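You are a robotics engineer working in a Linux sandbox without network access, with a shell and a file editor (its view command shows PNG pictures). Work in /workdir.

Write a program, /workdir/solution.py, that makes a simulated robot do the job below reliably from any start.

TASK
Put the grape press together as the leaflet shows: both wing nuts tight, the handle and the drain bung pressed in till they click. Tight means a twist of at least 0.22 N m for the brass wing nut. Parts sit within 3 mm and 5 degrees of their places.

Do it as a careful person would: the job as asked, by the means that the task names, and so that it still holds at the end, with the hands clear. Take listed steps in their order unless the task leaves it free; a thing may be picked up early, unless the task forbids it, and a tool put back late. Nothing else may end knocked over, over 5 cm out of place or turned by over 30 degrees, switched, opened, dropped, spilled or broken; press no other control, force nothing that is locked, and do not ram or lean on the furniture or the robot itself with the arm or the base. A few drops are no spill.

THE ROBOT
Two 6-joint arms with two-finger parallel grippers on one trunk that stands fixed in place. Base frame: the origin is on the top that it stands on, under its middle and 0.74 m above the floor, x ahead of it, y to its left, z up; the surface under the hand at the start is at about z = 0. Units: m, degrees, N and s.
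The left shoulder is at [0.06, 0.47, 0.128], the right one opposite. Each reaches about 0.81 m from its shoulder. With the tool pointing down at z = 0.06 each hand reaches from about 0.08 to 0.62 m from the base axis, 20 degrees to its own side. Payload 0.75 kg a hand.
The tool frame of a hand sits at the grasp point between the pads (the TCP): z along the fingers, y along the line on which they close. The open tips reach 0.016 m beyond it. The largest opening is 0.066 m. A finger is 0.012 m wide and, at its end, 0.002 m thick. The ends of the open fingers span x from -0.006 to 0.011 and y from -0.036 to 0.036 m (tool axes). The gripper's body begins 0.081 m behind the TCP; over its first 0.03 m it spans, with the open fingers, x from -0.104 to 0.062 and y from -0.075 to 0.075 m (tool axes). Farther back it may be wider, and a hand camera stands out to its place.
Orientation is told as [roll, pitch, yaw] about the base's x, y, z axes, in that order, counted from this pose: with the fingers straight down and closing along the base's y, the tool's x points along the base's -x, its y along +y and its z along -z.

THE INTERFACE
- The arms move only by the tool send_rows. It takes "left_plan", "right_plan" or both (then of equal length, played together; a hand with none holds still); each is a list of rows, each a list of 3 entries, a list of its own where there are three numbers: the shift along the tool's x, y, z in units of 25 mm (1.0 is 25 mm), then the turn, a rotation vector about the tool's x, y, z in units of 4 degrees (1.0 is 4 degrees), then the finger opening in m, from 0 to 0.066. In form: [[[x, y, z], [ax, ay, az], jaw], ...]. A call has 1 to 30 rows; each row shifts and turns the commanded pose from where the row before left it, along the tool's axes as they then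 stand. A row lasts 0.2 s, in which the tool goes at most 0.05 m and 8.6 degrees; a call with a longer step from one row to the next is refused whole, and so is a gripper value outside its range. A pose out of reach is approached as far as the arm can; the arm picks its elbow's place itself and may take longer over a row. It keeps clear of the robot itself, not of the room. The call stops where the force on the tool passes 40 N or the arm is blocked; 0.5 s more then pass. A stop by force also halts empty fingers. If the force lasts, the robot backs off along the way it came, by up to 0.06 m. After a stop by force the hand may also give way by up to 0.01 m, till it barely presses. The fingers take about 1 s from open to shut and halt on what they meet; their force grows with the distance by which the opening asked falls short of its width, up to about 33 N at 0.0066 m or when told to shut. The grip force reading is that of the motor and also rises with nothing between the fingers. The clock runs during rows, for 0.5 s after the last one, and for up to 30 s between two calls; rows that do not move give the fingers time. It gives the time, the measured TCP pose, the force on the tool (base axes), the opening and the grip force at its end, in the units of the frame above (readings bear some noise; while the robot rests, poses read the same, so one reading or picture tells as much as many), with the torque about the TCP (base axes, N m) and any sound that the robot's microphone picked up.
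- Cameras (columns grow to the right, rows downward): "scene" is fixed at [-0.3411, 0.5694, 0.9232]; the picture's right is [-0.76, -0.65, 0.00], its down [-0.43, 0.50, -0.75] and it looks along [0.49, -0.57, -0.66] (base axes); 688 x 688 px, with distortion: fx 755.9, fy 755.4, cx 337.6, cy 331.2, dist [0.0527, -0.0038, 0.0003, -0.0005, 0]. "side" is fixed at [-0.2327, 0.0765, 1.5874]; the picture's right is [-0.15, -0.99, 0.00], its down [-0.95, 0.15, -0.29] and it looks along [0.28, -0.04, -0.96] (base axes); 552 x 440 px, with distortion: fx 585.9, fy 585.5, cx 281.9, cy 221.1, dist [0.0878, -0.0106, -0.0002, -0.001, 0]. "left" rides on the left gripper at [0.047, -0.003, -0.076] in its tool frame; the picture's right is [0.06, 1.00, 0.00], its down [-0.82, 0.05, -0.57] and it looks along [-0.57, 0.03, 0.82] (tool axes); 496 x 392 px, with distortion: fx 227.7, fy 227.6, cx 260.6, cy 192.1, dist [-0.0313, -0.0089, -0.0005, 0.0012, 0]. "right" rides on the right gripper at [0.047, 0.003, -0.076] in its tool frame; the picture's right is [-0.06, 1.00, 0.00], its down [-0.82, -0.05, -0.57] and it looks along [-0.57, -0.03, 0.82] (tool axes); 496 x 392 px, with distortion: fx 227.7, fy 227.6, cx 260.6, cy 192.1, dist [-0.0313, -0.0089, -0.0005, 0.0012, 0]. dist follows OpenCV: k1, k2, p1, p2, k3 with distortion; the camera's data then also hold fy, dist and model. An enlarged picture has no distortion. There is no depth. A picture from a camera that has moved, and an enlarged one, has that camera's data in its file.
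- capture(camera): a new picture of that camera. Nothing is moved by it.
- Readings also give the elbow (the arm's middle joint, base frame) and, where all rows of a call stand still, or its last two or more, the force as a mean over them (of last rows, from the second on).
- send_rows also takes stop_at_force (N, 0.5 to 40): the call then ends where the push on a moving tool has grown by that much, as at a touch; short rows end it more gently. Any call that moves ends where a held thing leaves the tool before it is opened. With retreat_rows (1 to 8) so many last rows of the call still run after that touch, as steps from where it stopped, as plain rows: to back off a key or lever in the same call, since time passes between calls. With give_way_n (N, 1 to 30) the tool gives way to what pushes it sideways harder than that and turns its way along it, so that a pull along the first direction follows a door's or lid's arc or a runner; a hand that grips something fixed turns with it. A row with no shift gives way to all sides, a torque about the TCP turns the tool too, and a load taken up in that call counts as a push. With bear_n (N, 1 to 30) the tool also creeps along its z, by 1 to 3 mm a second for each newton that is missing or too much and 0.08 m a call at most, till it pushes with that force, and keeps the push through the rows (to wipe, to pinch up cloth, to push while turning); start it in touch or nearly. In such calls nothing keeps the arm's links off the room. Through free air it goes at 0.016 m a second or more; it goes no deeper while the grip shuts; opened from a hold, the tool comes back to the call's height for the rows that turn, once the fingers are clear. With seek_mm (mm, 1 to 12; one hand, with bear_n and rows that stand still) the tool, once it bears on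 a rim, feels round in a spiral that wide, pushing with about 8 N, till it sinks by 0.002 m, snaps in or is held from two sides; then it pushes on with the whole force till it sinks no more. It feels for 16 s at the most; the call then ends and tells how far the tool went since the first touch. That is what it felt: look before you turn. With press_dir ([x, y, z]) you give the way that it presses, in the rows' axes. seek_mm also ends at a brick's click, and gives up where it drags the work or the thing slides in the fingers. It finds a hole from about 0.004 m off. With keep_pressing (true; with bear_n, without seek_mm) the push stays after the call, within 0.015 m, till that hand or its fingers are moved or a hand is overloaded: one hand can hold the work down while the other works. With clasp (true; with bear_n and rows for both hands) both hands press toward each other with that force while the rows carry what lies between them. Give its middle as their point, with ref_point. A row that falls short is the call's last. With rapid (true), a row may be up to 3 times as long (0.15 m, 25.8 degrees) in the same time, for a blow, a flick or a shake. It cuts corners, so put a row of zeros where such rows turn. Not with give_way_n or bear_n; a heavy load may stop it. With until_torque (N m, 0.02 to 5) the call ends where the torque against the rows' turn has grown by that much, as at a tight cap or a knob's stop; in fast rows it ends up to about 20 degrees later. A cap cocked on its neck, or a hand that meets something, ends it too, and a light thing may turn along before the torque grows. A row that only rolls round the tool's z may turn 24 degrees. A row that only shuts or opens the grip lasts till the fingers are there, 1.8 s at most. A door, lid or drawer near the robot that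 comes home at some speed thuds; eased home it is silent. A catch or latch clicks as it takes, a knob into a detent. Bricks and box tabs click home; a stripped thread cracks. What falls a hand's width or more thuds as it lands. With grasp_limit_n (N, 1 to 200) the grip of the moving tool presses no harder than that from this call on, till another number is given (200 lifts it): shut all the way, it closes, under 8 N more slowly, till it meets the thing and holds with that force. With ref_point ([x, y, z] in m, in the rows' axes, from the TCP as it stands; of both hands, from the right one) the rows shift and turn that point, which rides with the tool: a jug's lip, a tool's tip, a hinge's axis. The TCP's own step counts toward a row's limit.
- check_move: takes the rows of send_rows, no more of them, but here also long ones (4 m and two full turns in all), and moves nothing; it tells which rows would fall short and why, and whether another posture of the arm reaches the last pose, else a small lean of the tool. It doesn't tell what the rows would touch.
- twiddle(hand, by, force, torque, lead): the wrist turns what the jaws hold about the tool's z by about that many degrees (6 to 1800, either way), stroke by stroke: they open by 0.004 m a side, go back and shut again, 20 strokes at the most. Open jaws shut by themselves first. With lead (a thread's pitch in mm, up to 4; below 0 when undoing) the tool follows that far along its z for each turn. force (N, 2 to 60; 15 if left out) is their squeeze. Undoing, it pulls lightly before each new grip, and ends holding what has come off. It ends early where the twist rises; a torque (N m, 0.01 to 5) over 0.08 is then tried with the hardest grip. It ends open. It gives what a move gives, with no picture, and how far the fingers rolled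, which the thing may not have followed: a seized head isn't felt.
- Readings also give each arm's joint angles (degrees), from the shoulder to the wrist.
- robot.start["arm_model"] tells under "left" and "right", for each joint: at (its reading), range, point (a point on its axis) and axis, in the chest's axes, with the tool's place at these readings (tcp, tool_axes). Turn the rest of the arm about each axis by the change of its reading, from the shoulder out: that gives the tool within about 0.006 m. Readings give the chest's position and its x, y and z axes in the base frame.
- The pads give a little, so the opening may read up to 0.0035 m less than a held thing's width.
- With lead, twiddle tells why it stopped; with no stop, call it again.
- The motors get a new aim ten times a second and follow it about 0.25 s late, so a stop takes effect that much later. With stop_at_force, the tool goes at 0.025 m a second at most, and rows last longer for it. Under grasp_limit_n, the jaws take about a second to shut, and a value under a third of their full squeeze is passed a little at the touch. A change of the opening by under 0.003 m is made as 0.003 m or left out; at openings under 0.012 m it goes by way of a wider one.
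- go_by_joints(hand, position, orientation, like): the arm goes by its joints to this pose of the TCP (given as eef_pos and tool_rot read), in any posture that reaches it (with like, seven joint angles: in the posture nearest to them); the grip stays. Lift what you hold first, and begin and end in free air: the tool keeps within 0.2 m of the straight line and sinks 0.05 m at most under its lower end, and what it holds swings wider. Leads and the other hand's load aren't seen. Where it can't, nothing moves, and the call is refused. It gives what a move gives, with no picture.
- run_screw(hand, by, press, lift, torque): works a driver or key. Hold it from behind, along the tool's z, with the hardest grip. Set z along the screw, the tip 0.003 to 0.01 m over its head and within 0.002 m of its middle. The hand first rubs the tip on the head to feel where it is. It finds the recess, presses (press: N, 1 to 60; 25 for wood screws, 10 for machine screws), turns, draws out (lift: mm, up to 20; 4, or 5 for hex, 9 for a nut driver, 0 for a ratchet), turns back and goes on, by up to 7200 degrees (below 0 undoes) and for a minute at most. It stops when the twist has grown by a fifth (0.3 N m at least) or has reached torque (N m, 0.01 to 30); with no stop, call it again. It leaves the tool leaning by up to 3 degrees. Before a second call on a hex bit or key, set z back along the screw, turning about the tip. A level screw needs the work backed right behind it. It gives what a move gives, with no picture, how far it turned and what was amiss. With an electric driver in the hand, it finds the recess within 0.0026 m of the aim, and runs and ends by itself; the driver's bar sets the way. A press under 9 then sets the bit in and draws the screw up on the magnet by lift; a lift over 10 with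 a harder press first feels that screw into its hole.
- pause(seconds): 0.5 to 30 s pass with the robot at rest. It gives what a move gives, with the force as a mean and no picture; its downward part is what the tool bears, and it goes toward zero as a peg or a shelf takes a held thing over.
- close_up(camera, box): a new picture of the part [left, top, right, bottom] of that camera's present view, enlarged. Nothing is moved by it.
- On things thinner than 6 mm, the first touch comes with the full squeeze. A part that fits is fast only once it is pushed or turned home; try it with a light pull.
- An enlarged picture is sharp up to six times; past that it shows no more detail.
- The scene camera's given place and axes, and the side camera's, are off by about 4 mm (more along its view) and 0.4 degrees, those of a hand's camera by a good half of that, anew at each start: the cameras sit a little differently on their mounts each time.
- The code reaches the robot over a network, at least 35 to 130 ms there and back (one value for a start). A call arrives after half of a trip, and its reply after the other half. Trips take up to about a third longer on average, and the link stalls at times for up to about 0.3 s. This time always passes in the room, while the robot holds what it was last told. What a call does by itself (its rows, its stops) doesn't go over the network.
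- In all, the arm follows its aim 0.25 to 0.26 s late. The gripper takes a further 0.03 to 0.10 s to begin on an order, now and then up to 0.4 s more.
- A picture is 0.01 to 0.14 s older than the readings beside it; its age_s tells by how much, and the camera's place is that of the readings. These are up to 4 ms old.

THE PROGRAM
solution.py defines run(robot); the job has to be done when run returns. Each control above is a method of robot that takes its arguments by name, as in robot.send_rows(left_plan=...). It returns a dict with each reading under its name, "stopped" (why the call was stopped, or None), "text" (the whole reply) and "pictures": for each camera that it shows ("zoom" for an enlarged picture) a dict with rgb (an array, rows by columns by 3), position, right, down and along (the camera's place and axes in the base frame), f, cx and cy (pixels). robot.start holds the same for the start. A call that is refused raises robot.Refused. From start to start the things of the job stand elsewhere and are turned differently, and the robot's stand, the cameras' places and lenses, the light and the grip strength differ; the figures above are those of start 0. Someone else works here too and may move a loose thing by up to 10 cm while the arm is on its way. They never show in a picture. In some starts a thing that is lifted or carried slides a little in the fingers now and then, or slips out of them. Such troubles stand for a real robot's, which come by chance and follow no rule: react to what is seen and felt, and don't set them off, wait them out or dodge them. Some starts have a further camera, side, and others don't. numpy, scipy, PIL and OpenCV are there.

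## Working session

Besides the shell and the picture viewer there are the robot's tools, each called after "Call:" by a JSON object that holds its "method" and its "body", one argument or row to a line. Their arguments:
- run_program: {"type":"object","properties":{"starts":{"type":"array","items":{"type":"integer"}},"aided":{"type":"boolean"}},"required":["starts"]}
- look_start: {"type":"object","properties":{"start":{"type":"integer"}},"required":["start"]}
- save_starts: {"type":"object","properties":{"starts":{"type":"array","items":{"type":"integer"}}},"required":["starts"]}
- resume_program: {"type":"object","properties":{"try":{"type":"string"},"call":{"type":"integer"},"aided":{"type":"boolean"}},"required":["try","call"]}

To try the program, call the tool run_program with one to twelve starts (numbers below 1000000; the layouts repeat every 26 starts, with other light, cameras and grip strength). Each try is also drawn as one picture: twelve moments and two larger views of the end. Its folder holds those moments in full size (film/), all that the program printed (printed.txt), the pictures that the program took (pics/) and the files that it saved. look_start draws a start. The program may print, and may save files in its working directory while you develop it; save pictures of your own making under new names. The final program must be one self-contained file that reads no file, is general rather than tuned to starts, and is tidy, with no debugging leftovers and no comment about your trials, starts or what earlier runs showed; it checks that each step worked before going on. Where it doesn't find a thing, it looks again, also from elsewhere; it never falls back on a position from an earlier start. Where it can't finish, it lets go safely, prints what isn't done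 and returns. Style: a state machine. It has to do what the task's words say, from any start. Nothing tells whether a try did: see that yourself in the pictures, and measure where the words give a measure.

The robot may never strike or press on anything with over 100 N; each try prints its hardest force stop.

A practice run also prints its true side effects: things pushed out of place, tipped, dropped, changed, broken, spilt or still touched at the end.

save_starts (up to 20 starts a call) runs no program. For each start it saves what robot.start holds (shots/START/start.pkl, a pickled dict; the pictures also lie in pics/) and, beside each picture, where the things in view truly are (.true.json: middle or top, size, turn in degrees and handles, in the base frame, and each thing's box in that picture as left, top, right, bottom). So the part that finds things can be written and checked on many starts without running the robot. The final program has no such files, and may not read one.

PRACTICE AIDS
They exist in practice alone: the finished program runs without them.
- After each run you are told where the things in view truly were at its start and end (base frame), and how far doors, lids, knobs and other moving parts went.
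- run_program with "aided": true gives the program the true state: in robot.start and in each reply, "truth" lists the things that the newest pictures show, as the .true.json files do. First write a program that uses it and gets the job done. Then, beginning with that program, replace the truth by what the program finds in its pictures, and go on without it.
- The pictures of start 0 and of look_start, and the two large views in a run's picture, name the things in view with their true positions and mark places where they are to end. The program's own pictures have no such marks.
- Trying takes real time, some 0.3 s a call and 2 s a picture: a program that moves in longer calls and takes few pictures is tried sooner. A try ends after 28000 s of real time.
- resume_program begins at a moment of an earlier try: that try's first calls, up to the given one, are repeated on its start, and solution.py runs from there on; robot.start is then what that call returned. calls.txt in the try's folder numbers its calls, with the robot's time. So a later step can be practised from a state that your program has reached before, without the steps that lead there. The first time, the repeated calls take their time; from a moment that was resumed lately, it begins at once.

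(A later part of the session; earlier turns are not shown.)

View /workdir/tmp/a.png

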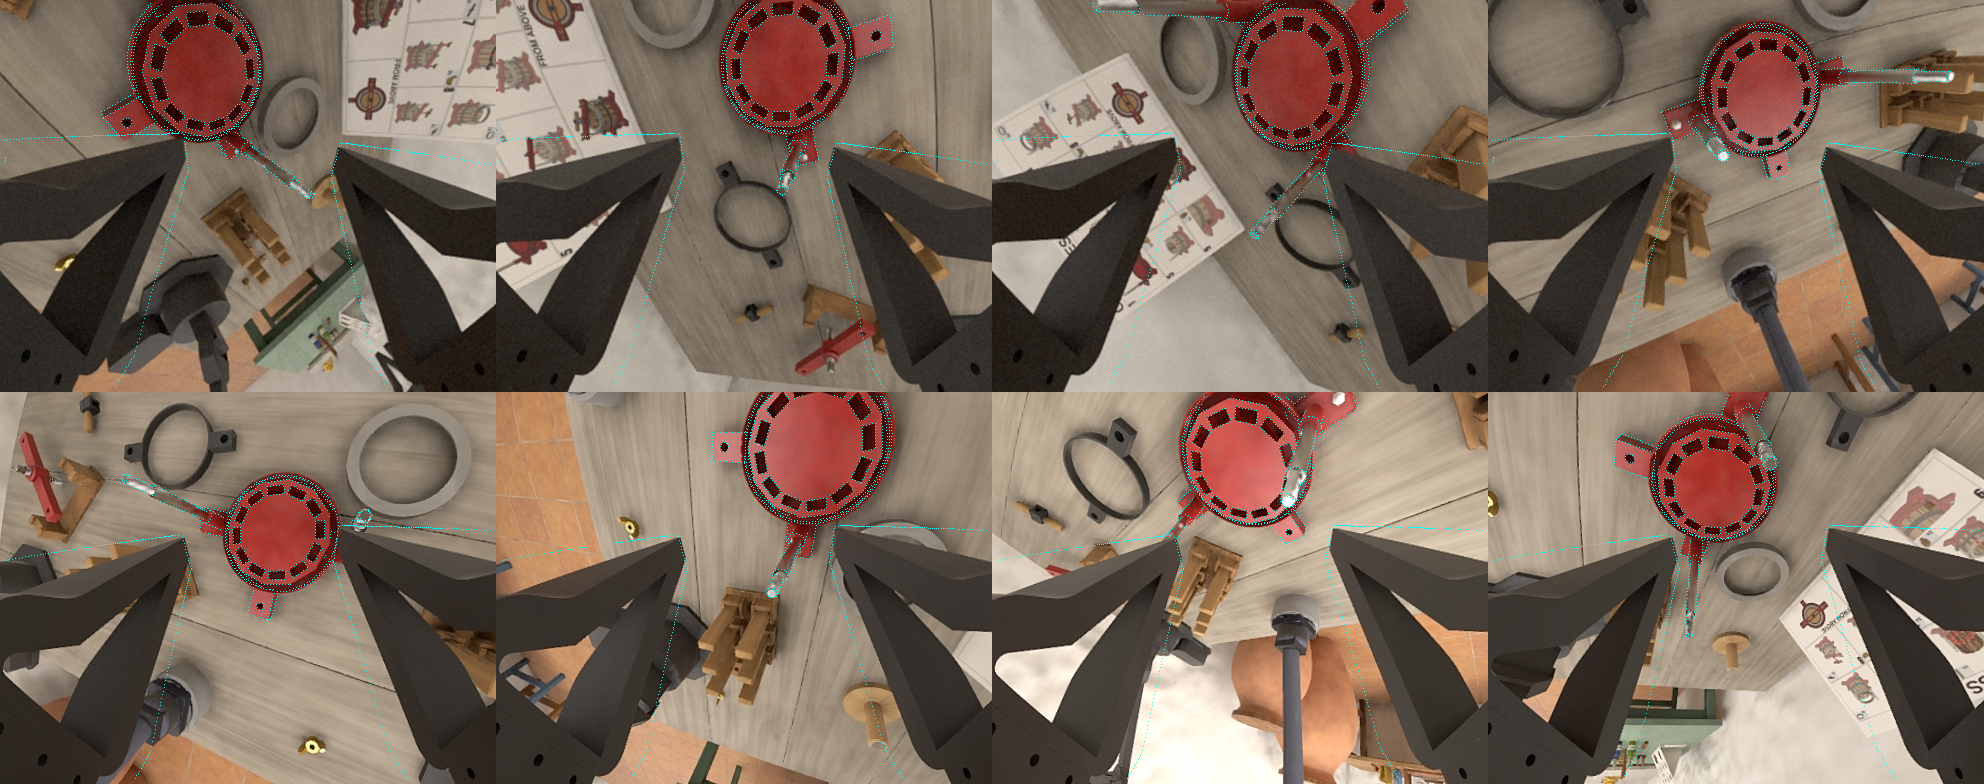

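```bash
cd /workdir; ls; ls src runs tmp; wc -l src/*.py *.py
```

```text
__pycache__
build.py
core.py
dev.py
dims.py
kin0.py
pics
runs
shots
solution.py
src
start0
tmp
tools_m.py
runs:
003_start0
004_start0
005_start0
005_start26
006_start23
006_start5
006_start8
007_start1
007_start4
007_start8
007_start9

src:
a_geom.py
b_mesh.py
c_parts.py
d_vision.py

tmp:
a.png
an1.py
an2.py
b.png
c1.py
cams.pkl
corr.pkl
f1.py
f2.py
f3.py
m0.png
m12.png
m18.png
m24.png
m6.png
s0.png
s14.png
  108 src/a_geom.py
  113 src/b_mesh.py
   25 src/c_parts.py
  304 src/d_vision.py
    8 build.py
  550 core.py
   49 dev.py
   70 dims.py
   25 kin0.py
   48 solution.py
   21 tools_m.py
 1321 total
```

```bash
cd /workdir; cat src/a_geom.py src/b_mesh.py src/c_parts.py
```

```text
"""Assembles the grape press with both arms.

The program is a state machine.  Every part is found by fitting a small mesh
model to the pictures.  The hand cameras' views of the bolted base calibrate
each arm, and a friction model of the joints lets it stop where it is wanted.
"""
import itertools
import math

import cv2
import numpy as np
from scipy.spatial import ConvexHull
from scipy.spatial.transform import Rotation

MM = 1e-3
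DEG = math.pi / 180
UP = np.array([0.0, 0.0, 1.0])
HANDS = ("left", "right")


# ---------------------------------------------------------------- poses

def rot_x(a):
    c, s = math.cos(a), math.sin(a)
    return np.array([[1, 0, 0], [0, c, -s], [0, s, c]])


def rot_y(a):
    c, s = math.cos(a), math.sin(a)
    return np.array([[c, 0, s], [0, 1, 0], [-s, 0, c]])


def rot_z(a):
    c, s = math.cos(a), math.sin(a)
    return np.array([[c, -s, 0], [s, c, 0], [0, 0, 1]])


def turn(w):
    """Rotation matrix of a rotation vector."""
    x, y, z = w
    a = math.sqrt(x * x + y * y + z * z)
    K = np.array([[0, -z, y], [z, 0, -x], [-y, x, 0]])
    if a < 1e-9:
        return np.eye(3) + K
    return np.eye(3) + math.sin(a) / a * K + (1 - math.cos(a)) / (a * a) * K @ K


def turn_vector(R):
    return Rotation.from_matrix(R).as_rotvec()


def pose(p=(0, 0, 0), R=None):
    T = np.eye(4)
    T[:3, 3] = p
    if R is not None:
        T[:3, :3] = R
    return T


def flat_pose(x, y, yaw=0.0, z=0.0):
    return pose((x, y, z), rot_z(yaw))


def inverse(T):
    return pose(-T[:3, :3].T @ T[:3, 3], T[:3, :3].T)


def place(T, points):
    return np.asarray(points, float) @ T[:3, :3].T + T[:3, 3]


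def nudged(T, v):
    """T shifted by v[:3] and turned about its own origin by v[3:], in the outer axes."""
    return pose(T[:3, 3] + v[:3], turn(v[3:6]) @ T[:3, :3])


def offset(A, B):
    """The nudge that takes pose A to pose B."""
    return np.r_[B[:3, 3] - A[:3, 3], turn_vector(B[:3, :3] @ A[:3, :3].T)]


def shifted(T, d):
    return pose(T[:3, 3] + d, T[:3, :3])


def raised(T, dz):
    return shifted(T, UP * dz)


def yaw_of(T):
    return math.atan2(T[1, 0], T[0, 0])


def tilt_of(T):
    return math.acos(min(1.0, max(-1.0, T[2, 2])))


def wrap(a, period=2 * math.pi):
    return (a + period / 2) % period - period / 2


def norm(v):
    return float(np.linalg.norm(v))


def unit(v):
    return np.asarray(v, float) / max(norm(v), 1e-12)


# ---------------------------------------------------------------- meshes

RED, OAK, BLACK, TIN, BRASS, STEEL = range(6)


class Mesh:
    """Triangles with their materials, and the edges that may show in a picture.

    An edge holds its two corners and the normals of the faces beside it.  The
    rim of a hole is an edge on a face, with the dark side to its left.
    """

    def __init__(self, corners, faces, material, edges=None, normals=None, rim=None, edge_material=None):
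        self.corners = np.asarray(corners, float)
        self.faces = np.asarray(faces, int).reshape(-1, 3)
        self.material = np.broadcast_to(material, len(self.faces))
        if edges is None:
            edges, normals = self._find_edges()
            rim = np.zeros(len(edges), bool)
            edge_material = np.full(len(edges), material)
        self.edges, self.normals, self.rim, self.edge_material = edges, normals, rim, edge_material

    def _find_edges(self):
        a, b, c = (self.corners[self.faces[:, k]] for k in range(3))
        n = np.cross(b - a, c - a)
        n /= np.maximum(np.linalg.norm(n, axis=1, keepdims=True), 1e-18)
        left = {(f[k], f[(k + 1) % 3]): i for i, f in enumerate(self.faces.tolist()) for k in range(3)}
        found = [(u, v, i, left[v, u]) for (u, v), i in left.items()
                 if u < v and (v, u) in left and n[i] @ n[left[v, u]] < 0.99999]
        found = np.array(found)
        return found[:, :2], n[found[:, 2:]]

    def moved(self, p=(0, 0, 0), R=np.eye(3)):
        return Mesh(self.corners @ R.T + p, self.faces, self.material, self.edges,
                    self.normals @ R.T, self.rim, self.edge_material)


def joined(*meshes):
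    first = np.cumsum([0] + [len(m.corners) for m in meshes])
    return Mesh(np.vstack([m.corners for m in meshes]),
                np.vstack([m.faces + k for m, k in zip(meshes, first)]),
                np.concatenate([m.material for m in meshes]),
                np.vstack([m.edges + k for m, k in zip(meshes, first)]),
                np.vstack([m.normals for m in meshes]),
                np.concatenate([m.rim for m in meshes]),
                np.concatenate([m.edge_material for m in meshes]))


def hull(points, material):
    points = np.asarray(points, float)
    h = ConvexHull(points)
    faces = h.simplices.copy()
    a, b, c = (points[faces[:, k]] for k in range(3))
    inward = np.einsum("ij,ij->i", np.cross(b - a, c - a), h.equations[:, :3]) < 0
    faces[inward] = faces[inward][:, ::-1]
    return Mesh(points, faces, material)


def loft(rings, material, closed=False):
    """A skin over equally long rings of points, each running anticlockwise."""
    n, count = len(rings[0]), len(rings)
    faces = []
    for r in range(count if closed else count - 1):
        lo, hi = r * n, (r + 1) % count * n
        for k in range(n):
            j = (k + 1) % n
            faces += [(lo + k, lo + j, hi + j), (lo + k, hi + j, hi + k)]
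    if not closed:
        top = (count - 1) * n
        for k in range(1, n - 1):
            faces += [(0, k + 1, k), (top, top + k, top + k + 1)]
    return Mesh(np.vstack(rings), faces, material)


def circle(r, z, n=24, phase=0.0):
    a = phase + np.arange(n) * 2 * math.pi / n
    return np.stack([r * np.cos(a), r * np.sin(a), np.full(n, z)], 1)


def oblong(x, y, z, bevel=0.0):
    """An x by y rectangle at height z, its corners cut by the bevel."""
    x, y = x / 2, y / 2
    if not bevel:
        return np.array([(x, -y, z), (x, y, z), (-x, y, z), (-x, -y, z)])
    u, v = x - bevel, y - bevel
    return np.array([(x, -v, z), (x, v, z), (u, y, z), (-u, y, z), (-x, v, z), (-x, -v, z), (-u, -y, z), (u, -y, z)])


def lathe(profile, material, n=24, closed=False, phase=0.0):
    return loft([circle(r, z, n, phase) for r, z in profile], material, closed)


def block(x, y, z0, z1, material, bevel=0.0):
    if not bevel:
        return loft([oblong(x, y, z0), oblong(x, y, z1)], material)
    b, small = bevel, (x - 2 * bevel, y - 2 * bevel)
    return loft([oblong(*small, z0, b / 20), oblong(x, y, z0 + b, b), oblong(x, y, z1 - b, b),
                 oblong(*small, z1, b / 20)], material)


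def hole(ring, material):
    """The rim of a hole in a face that looks along +z."""
    n = len(ring)
    edges = np.stack([np.arange(n), (np.arange(n) + 1) % n], 1)
    return Mesh(ring, [], material, edges, np.tile(UP, (n, 2, 1)), np.ones(n, bool), np.full(n, material))


def in_mm(*meshes):
    m = joined(*meshes)
    m.corners = m.corners * MM
    return m


# ---------------------------------------------------------------- the parts (sizes in mm)

POST_Y, SLOT_RADIUS, DECK_Z = 94.0, 58.0, 31.0
SLEEVE_Z, SHOULDER_Z, STUD_Z = 62.8, 160.0, 189.0
DRAIN_X, SPOUT_Z = -106.0, 22.5
SLOT_ANGLES = [(15 + 30 * k) * DEG for k in range(12)]


def base_mesh():
    pieces = [lathe([(81.5, 0), (81.5, 21), (79.5, 21), (79.5, 8), (60, 8), (60, 0)], RED, 48, closed=True),
              lathe([(72.8, 5), (72.8, DECK_Z)], RED, 12),
              block(43, 32, 0, SPOUT_Z, RED).moved((-100.5, 0, 0)),
              hole(circle(5.1, SPOUT_Z, 16) + (DRAIN_X, 0, 0), RED)]
    slot = hole(oblong(12.1, 23.2, DECK_Z) + (SLOT_RADIUS, 0, 0), RED)
    pieces += [slot.moved(R=rot_z(a)) for a in SLOT_ANGLES]
    for side in (1, -1):
        post = joined(lathe([(9.7, 5), (9.7, SLEEVE_Z)], RED, 16), lathe([(6, 58), (6, SHOULDER_Z)], STEEL, 16),
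                      lathe([(4, 155), (4, STUD_Z - 1), (3, STUD_Z)], STEEL, 16))
        pieces += [post.moved((0, side * POST_Y, 0)), block(37, 60.6, 0, 12, RED).moved((0, side * 100.3, 0))]
    return in_mm(*pieces)


BASE = base_mesh()
```

```bash
cd /workdir; cat src/d_vision.py
```

```text
# ---------------------------------------------------------------- pictures

class Picture:
    """A picture with its lens and the pose of its camera."""

    def __init__(self, data, camera=None):
        self.rgb = np.ascontiguousarray(data["rgb"])
        self.size = np.array(self.rgb.shape[1::-1])
        self.f = np.array([data["f"], data.get("fy", data["f"])])
        self.centre = np.array([data["cx"], data["cy"]])
        self.dist = np.array(data["dist"], float) if "dist" in data else None
        if camera is None:
            axes = np.stack([data["right"], data["down"], data["along"]], 1)
            camera = pose(data["position"], Rotation.from_matrix(axes).as_matrix())
        self.camera = camera
        self.log = np.log(cv2.GaussianBlur(self.rgb.astype(np.float32), (0, 0), 0.7) + 12.0)
        self.log -= self._table_colour()
        self._grain = {}

    def _table_colour(self):
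        """The bench top's colour, which stands for the light and the camera's cast."""
        log = self.log[::4, ::4].reshape(-1, 3)
        log = log[log[:, 1] > math.log(70)]
        chroma = log[:, :2] - log[:, 1:]
        cast, level = np.array([0.125, 0.175]), math.log(110)
        for radius in (0.09, 0.06, 0.04):
            near = np.abs(chroma - cast).max(1) < radius
            if near.sum() > 300:
                cast, level = np.median(chroma[near], 0), np.median(log[near, 1])
        return np.float32([level + cast[0], level, level - cast[1]])

    def grain(self, blur):
        """Per pixel the direction of the edges near it, as a doubled angle weighted by their strength."""
        if blur not in self._grain:
            grey = self.log.mean(2, keepdims=True)
            mixed = np.concatenate([grey, 2 * (self.log - grey)], 2)
            gx, gy = (cv2.Sobel(mixed, cv2.CV_32F, *d, scale=0.25) for d in ((1, 0), (0, 1)))
            xx, yy, xy = (gx * gx).sum(2), (gy * gy).sum(2), (gx * gy).sum(2)
            field = np.stack([xx - yy, 2 * xy], 2) / (xx + yy + 0.12 ** 2)[..., None]
            self._grain[blur] = cv2.GaussianBlur(field, (0, 0), blur) * np.float32(max(1.0, 0.6 * blur))
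        return self._grain[blur]

    def pixels(self, points):
        """Where points, given in the camera's axes, show."""
        xy = points[..., :2] / np.maximum(points[..., 2:], 1e-3)
        if self.dist is not None:
            k1, k2, p1, p2 = self.dist[:4]
            x, y = xy[..., 0], xy[..., 1]
            r2 = np.minimum(x * x + y * y, 2.5)
            s = 1 + k1 * r2 + k2 * r2 * r2
            xy = np.stack([x * s + 2 * p1 * x * y + p2 * (r2 + 2 * x * x),
                           y * s + p1 * (r2 + 2 * y * y) + 2 * p2 * x * y], -1)
        return xy * self.f + self.centre

    def project(self, points):
        return self.pixels(place(inverse(self.camera), points))

    def inside(self, uv, border=0.0):
        return np.all((uv >= border) & (uv <= self.size - 1 - border), axis=-1)


def triangles_in_view(placed):
    """The faces of (mesh, pose in the camera) pairs that look at the camera."""
    found = [np.zeros((0, 3, 3))]
    for mesh, T in placed:
        tri = place(T, mesh.corners)[mesh.faces]
        facing = np.einsum("ij,ij->i", np.cross(tri[:, 1] - tri[:, 0], tri[:, 2] - tri[:, 0]), tri[:, 0]) < 0
        found.append(tri[facing & (tri[:, :, 2].max(1) > 0.005)])
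    return np.concatenate(found)


def hidden(points, tri, gap=0.5 * MM):
    """Which points lie behind one of the triangles; all in the camera's axes."""
    out = np.zeros(len(points), bool)
    if not len(points) or not len(tri):
        return out
    uv = (points[:, :2] / points[:, 2:]).astype(np.float32)
    flat = (tri[:, :, :2] / np.maximum(tri[:, :, 2:], 1e-5)).astype(np.float32)
    lo, hi = flat.min(1), flat.max(1)
    near = np.all((lo <= uv.max(0)) & (hi >= uv.min(0)), axis=1)
    tri, lo, hi = tri[near], lo[near], hi[near]
    i, j = np.nonzero((uv[:, :1] >= lo[:, 0]) & (uv[:, :1] <= hi[:, 0]) & (uv[:, 1:] >= lo[:, 1]) & (uv[:, 1:] <= hi[:, 1]))
    sides = np.cross(tri, np.roll(tri, -1, axis=1))
    w = np.einsum("ijk,ik->ij", sides[j], points[i])
    volume = np.einsum("ij,ij->i", sides[:, 0], tri[:, 2])
    within = np.all(w <= 0, axis=1)
    i, reach = i[within], volume[j[within]] / np.minimum(w[within].sum(1), -1e-30)
    out[i[(1 - reach) * np.linalg.norm(points[i], axis=1) > gap]] = True
    return out


class Outline:
    """Sample points on the edges of one mesh that a picture shows."""

    def __init__(self, picture, mesh, T, tri, spacing=4.0, limit=700):
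        corners = place(T, mesh.corners)
        a, b = corners[mesh.edges[:, 0]], corners[mesh.edges[:, 1]]
        n = mesh.normals @ T[:3, :3].T
        facing = -np.einsum("ijk,ik->ij", n, a) / np.linalg.norm(a, axis=1, keepdims=True)
        front = facing > 0
        border = front[:, 0] != front[:, 1]
        crease = front.all(1) & (np.einsum("ij,ij->i", n[:, 0], n[:, 1]) < 0.8) & (facing.min(1) > 0.1)
        use = np.flatnonzero((border | crease | (mesh.rim & (facing[:, 0] > 0.15)))
                             & (np.minimum(a[:, 2], b[:, 2]) > 0.01))
        length = np.minimum(np.linalg.norm(picture.pixels(a[use]) - picture.pixels(b[use]), axis=1), 1500)
        ends = np.cumsum(length)
        total = ends[-1] if len(use) else 0.0
        spacing = max(spacing, total / (3 * limit))
        at = np.arange(spacing / 2, total, spacing)
        k = np.searchsorted(ends, at)
        edge, share = use[k], 1 - (ends[k] - at) / length[k]
        points = a[edge] + share[:, None] * (b[edge] - a[edge])
        uv = picture.pixels(points)
        along = picture.pixels(points + 1e-3 * (b[edge] - a[edge])) - uv
        along /= np.maximum(np.linalg.norm(along, axis=1, keepdims=True), 1e-12)
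        keep = np.flatnonzero(picture.inside(uv, 3))
        keep = keep[~hidden(points[keep], tri)]
        if len(keep) > limit:
            keep = keep[np.linspace(0, len(keep) - 1, limit).astype(int)]
        self.edge, self.share = edge[keep], share[keep]
        self.points = place(inverse(T), points[keep])
        self.rim, self.border = mesh.rim[self.edge], border[self.edge]
        self.material = mesh.edge_material[self.edge]
        own_side = np.where(front[self.edge, 0] & ~self.rim, 1.0, -1.0)
        self.normal = np.stack([-along[keep, 1], along[keep, 0]], 1) * own_side[:, None]

    def __len__(self):
        return len(self.points)


def soft(x):
    return 0.5 + 0.5 * np.tanh(x)


def likeness(log, material):
    """From 0 to 1, how well colours, taken relative to the bench top's, suit a material."""
    a, b, v = log[..., 0] - log[..., 1], log[..., 1] - log[..., 2], log[..., 1]
    if material == RED:
        return soft((a - 0.22) / 0.1) * soft((0.5 * a - b - 0.02) / 0.08)
    if material == OAK:
        return soft((a + b - 0.17) / 0.07) * soft((b - 0.3 * a) / 0.06) * soft((a - 0.3 * b) / 0.05)
    if material == BRASS:
        return soft((b - 1.7 * a - 0.1) / 0.1) * soft((b - 0.22) / 0.1)
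    if material == BLACK:
        return soft((-0.4 - v) / 0.2) * soft((0.03 - a - b) / 0.08)
    if material == TIN:
        return soft((-0.04 - a - b) / 0.04) * soft((v + 0.75) / 0.2)
    return np.full(a.shape, 0.6, np.float32)


def suits(log, materials):
    """likeness for rows of colours, each row with a material of its own."""
    out = np.empty(log.shape[:-1], np.float32)
    for material in np.unique(materials):
        rows = materials == material
        out[rows] = likeness(log[rows], material)
    return out


def edge_profiles(picture, outline, uv, reach):
    """How much each place within reach along each sample's normal looks like its edge."""
    step = 0.5 if reach <= 8 else 1.0
    pad = int(2 / step)
    s = np.arange(-reach - 2, reach + 2.01, step, dtype=np.float32)
    n = outline.normal.astype(np.float32)
    line = uv.astype(np.float32)[:, None] + s[None, :, None] * n[:, None]
    along = np.stack([n[:, 1], -n[:, 0]], 1)[:, None]
    colour = sum(cv2.remap(picture.log, line + k * along, None, cv2.INTER_LINEAR, borderMode=cv2.BORDER_REPLICATE)
                 for k in (-1.2, 0.0, 1.2)) / 3
    half = pad // 2
    change = colour[:, pad + half:-half] - colour[:, half:-pad - half]
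    grey = change.mean(2)
    strength = np.sqrt(grey ** 2 + 4 * ((change - grey[..., None]) ** 2).sum(2))
    strength = np.where(outline.rim[:, None], np.maximum(-grey, 0), strength)
    return s[pad:-pad], strength, 0.1 + 0.9 * suits(colour[:, :-2 * pad], outline.material)


def edge_candidates(picture, outline, uv, reach, count=4):
    """The few best edge places of each sample, as offsets along its normal with weights."""
    s, strength, like = edge_profiles(picture, outline, uv, reach)
    lo, mid, hi = strength[:, :-2], strength[:, 1:-1], strength[:, 2:]
    weight = np.where((mid >= lo) & (mid > hi), mid ** 2 / (mid ** 2 + 0.1 ** 2) * like[:, 1:-1], 0)
    fine = s[1:-1] + (s[1] - s[0]) * 0.5 * (lo - hi) / np.minimum(lo - 2 * mid + hi, -1e-9)
    best = np.argsort(-weight, axis=1)[:, :count]
    weight = np.take_along_axis(weight, best, 1)
    return np.where(weight > 0, np.take_along_axis(fine, best, 1), 0), weight


class View:
    """A picture, its camera's pose in some frame, and the things there that may be in the way."""

    def __init__(self, picture, camera, blockers=()):
        self.picture, self.to_camera = picture, inverse(camera)
        self.blockers = triangles_in_view([(mesh, self.to_camera @ T) for mesh, T in blockers])

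    def outline(self, mesh, T, **options):
        T = self.to_camera @ T
        return Outline(self.picture, mesh, T, np.concatenate([self.blockers, triangles_in_view([(mesh, T)])]), **options)

    def pixels(self, T, points):
        return self.picture.pixels(place(self.to_camera @ T, points))

    def scale(self, point):
        """Pixels per metre at a point."""
        return self.picture.f[0] / max(0.03, place(self.to_camera, point)[2])


class Fit:
    """A fitted pose with its covariance, the share of the edge samples that were found, and their number."""

    def __init__(self, T, cov=None, share=0.0, count=0):
        self.T, self.cov, self.share, self.count = T, cov, share, count


def spread(shift, angle):
    """The covariance of a nudge from standard deviations in mm and degrees."""
    return np.diag(np.r_[np.broadcast_to(shift, 3) * MM, np.broadcast_to(angle, 3) * DEG] ** 2 + 1e-12)


def about(cov, lever):
    """The covariance of a body's nudge, told for the point that lies `lever` from the one it was told for."""
    A = np.eye(6)
    A[:3, 3:] = np.cross(np.eye(3), lever).T
    return A @ cov @ A.T


def turned(cov, R):
    A = np.kron(np.eye(2), R)
    return A @ cov @ A.T


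def fit_pose(mesh, prior, cov, views, start=None, widths=(3, 2, 1.2, 0.8, 0.6)):
    """Slides a mesh onto the edges in the views, from a start pose and with a prior."""
    stiffness = np.linalg.inv(cov)
    x = np.zeros(6) if start is None else offset(prior, start)
    result = Fit(nudged(prior, x), cov)
    for index, width in enumerate(widths):
        T = nudged(prior, x)
        if index % 2 == 0:
            outlines = [(view, view.outline(mesh, T, spacing=3.0)) for view in views]
        rows = []
        for view, outline in outlines:
            if len(outline):
                uv = view.pixels(T, outline.points)
                moved = [view.pixels(nudged(T, 1e-5 * e), outline.points) - uv for e in np.eye(6)]
                rows.append(((np.stack(moved, 1) * outline.normal[:, None]).sum(2) / 1e-5,
                             *edge_candidates(view.picture, outline, uv, max(3, int(2.5 * width)))))
        if not rows:
            break
        J, places, weight = (np.concatenate(column) for column in zip(*rows))
        step, noise = np.zeros(6), 6 * width ** 2
        for _ in range(7):
            p = weight * np.exp(-0.5 * ((places - (J @ step)[:, None]) / width) ** 2)
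            p /= p.sum(1, keepdims=True) + 0.1
            H = J.T @ (J * p.sum(1, keepdims=True)) / noise + stiffness
            step = np.linalg.solve(H, J.T @ (p * places).sum(1) / noise - stiffness @ x)
        x = offset(prior, nudged(T, step))
        found = (weight * np.exp(-0.5 * (places - (J @ step)[:, None]) ** 2)).max(1)
        result = Fit(nudged(prior, x), np.linalg.inv(H), float(found.mean()), len(found))
    return result


def pose_scores(mesh, T, nudges, views, blur):
    """How well the mesh's edges meet the pictures' at each small nudge of the pose T."""
    total, count = np.zeros(len(nudges)), 0
    turns = Rotation.from_rotvec(nudges[:, 3:]).as_matrix()
    for view in views:
        outline = view.outline(mesh, T, spacing=3.0, limit=160)
        if not len(outline):
            continue
        picture, R = view.picture, view.to_camera[:3, :3]
        points = np.einsum("kij,nj->nki", R @ turns, outline.points @ T[:3, :3].T)
        uv = picture.pixels(points + place(view.to_camera, T[:3, 3] + nudges[:, :3])).astype(np.float32)
        n = outline.normal.astype(np.float32)
        doubled = np.stack([n[:, 0] ** 2 - n[:, 1] ** 2, 2 * n[:, 0] * n[:, 1]], 1)
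        edge = (cv2.remap(picture.grain(blur), uv, None, cv2.INTER_LINEAR) * doubled[:, None]).sum(2)
        colour = cv2.remap(picture.log, uv - (1.5 + blur) * n[:, None], None, cv2.INTER_NEAREST)
        total += (np.minimum(edge, 0.8) * (0.25 + 0.75 * suits(colour, outline.material))).sum(0)
        count += len(outline)
    return total / max(count, 20)


def find_pose(mesh, prior, cov, views, tries=3, samples=1500):
    """Searches the prior's spread for the mesh, and fits it from the most promising poses."""
    values, axes = np.linalg.eigh(cov)
    draws = np.random.default_rng(0).uniform(-2.5, 2.5, (samples, 6))
    draws[0] = 0
    nudges = draws * np.sqrt(np.maximum(values, 0)) @ axes.T
    reach = max(view.scale(prior[:3, 3]) for view in views) * math.sqrt(np.linalg.eigvalsh(cov[:3, :3])[-1])
    blur = 1.5 if reach < 8 else 3.0 if reach < 25 else 5.0
    scores = pose_scores(mesh, prior, nudges, views, blur) - 0.002 * (draws ** 2).sum(1)
    corners = place(pose(R=prior[:3, :3]), mesh.corners[::max(1, len(mesh.corners) // 12)])
    apart = 1.5 * blur / max(view.scale(prior[:3, 3]) for view in views)
    fits = []
    for _ in range(tries):
        best = nudges[np.argmax(scores)]
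        fits.append(fit_pose(mesh, prior, cov, views, nudged(prior, best), (1.3 * blur, blur, 1.5, 1.0, 0.8, 0.6)))
        d = nudges - best
        scores[np.linalg.norm(d[:, None, :3] + np.cross(d[:, None, 3:], corners), axis=2).max(1) < apart] = -1
    stiffness = np.linalg.inv(cov)
    return max(fits, key=lambda f: f.share * min(1.0, f.count / 30)
               - 0.002 * offset(prior, f.T) @ stiffness @ offset(prior, f.T))
```

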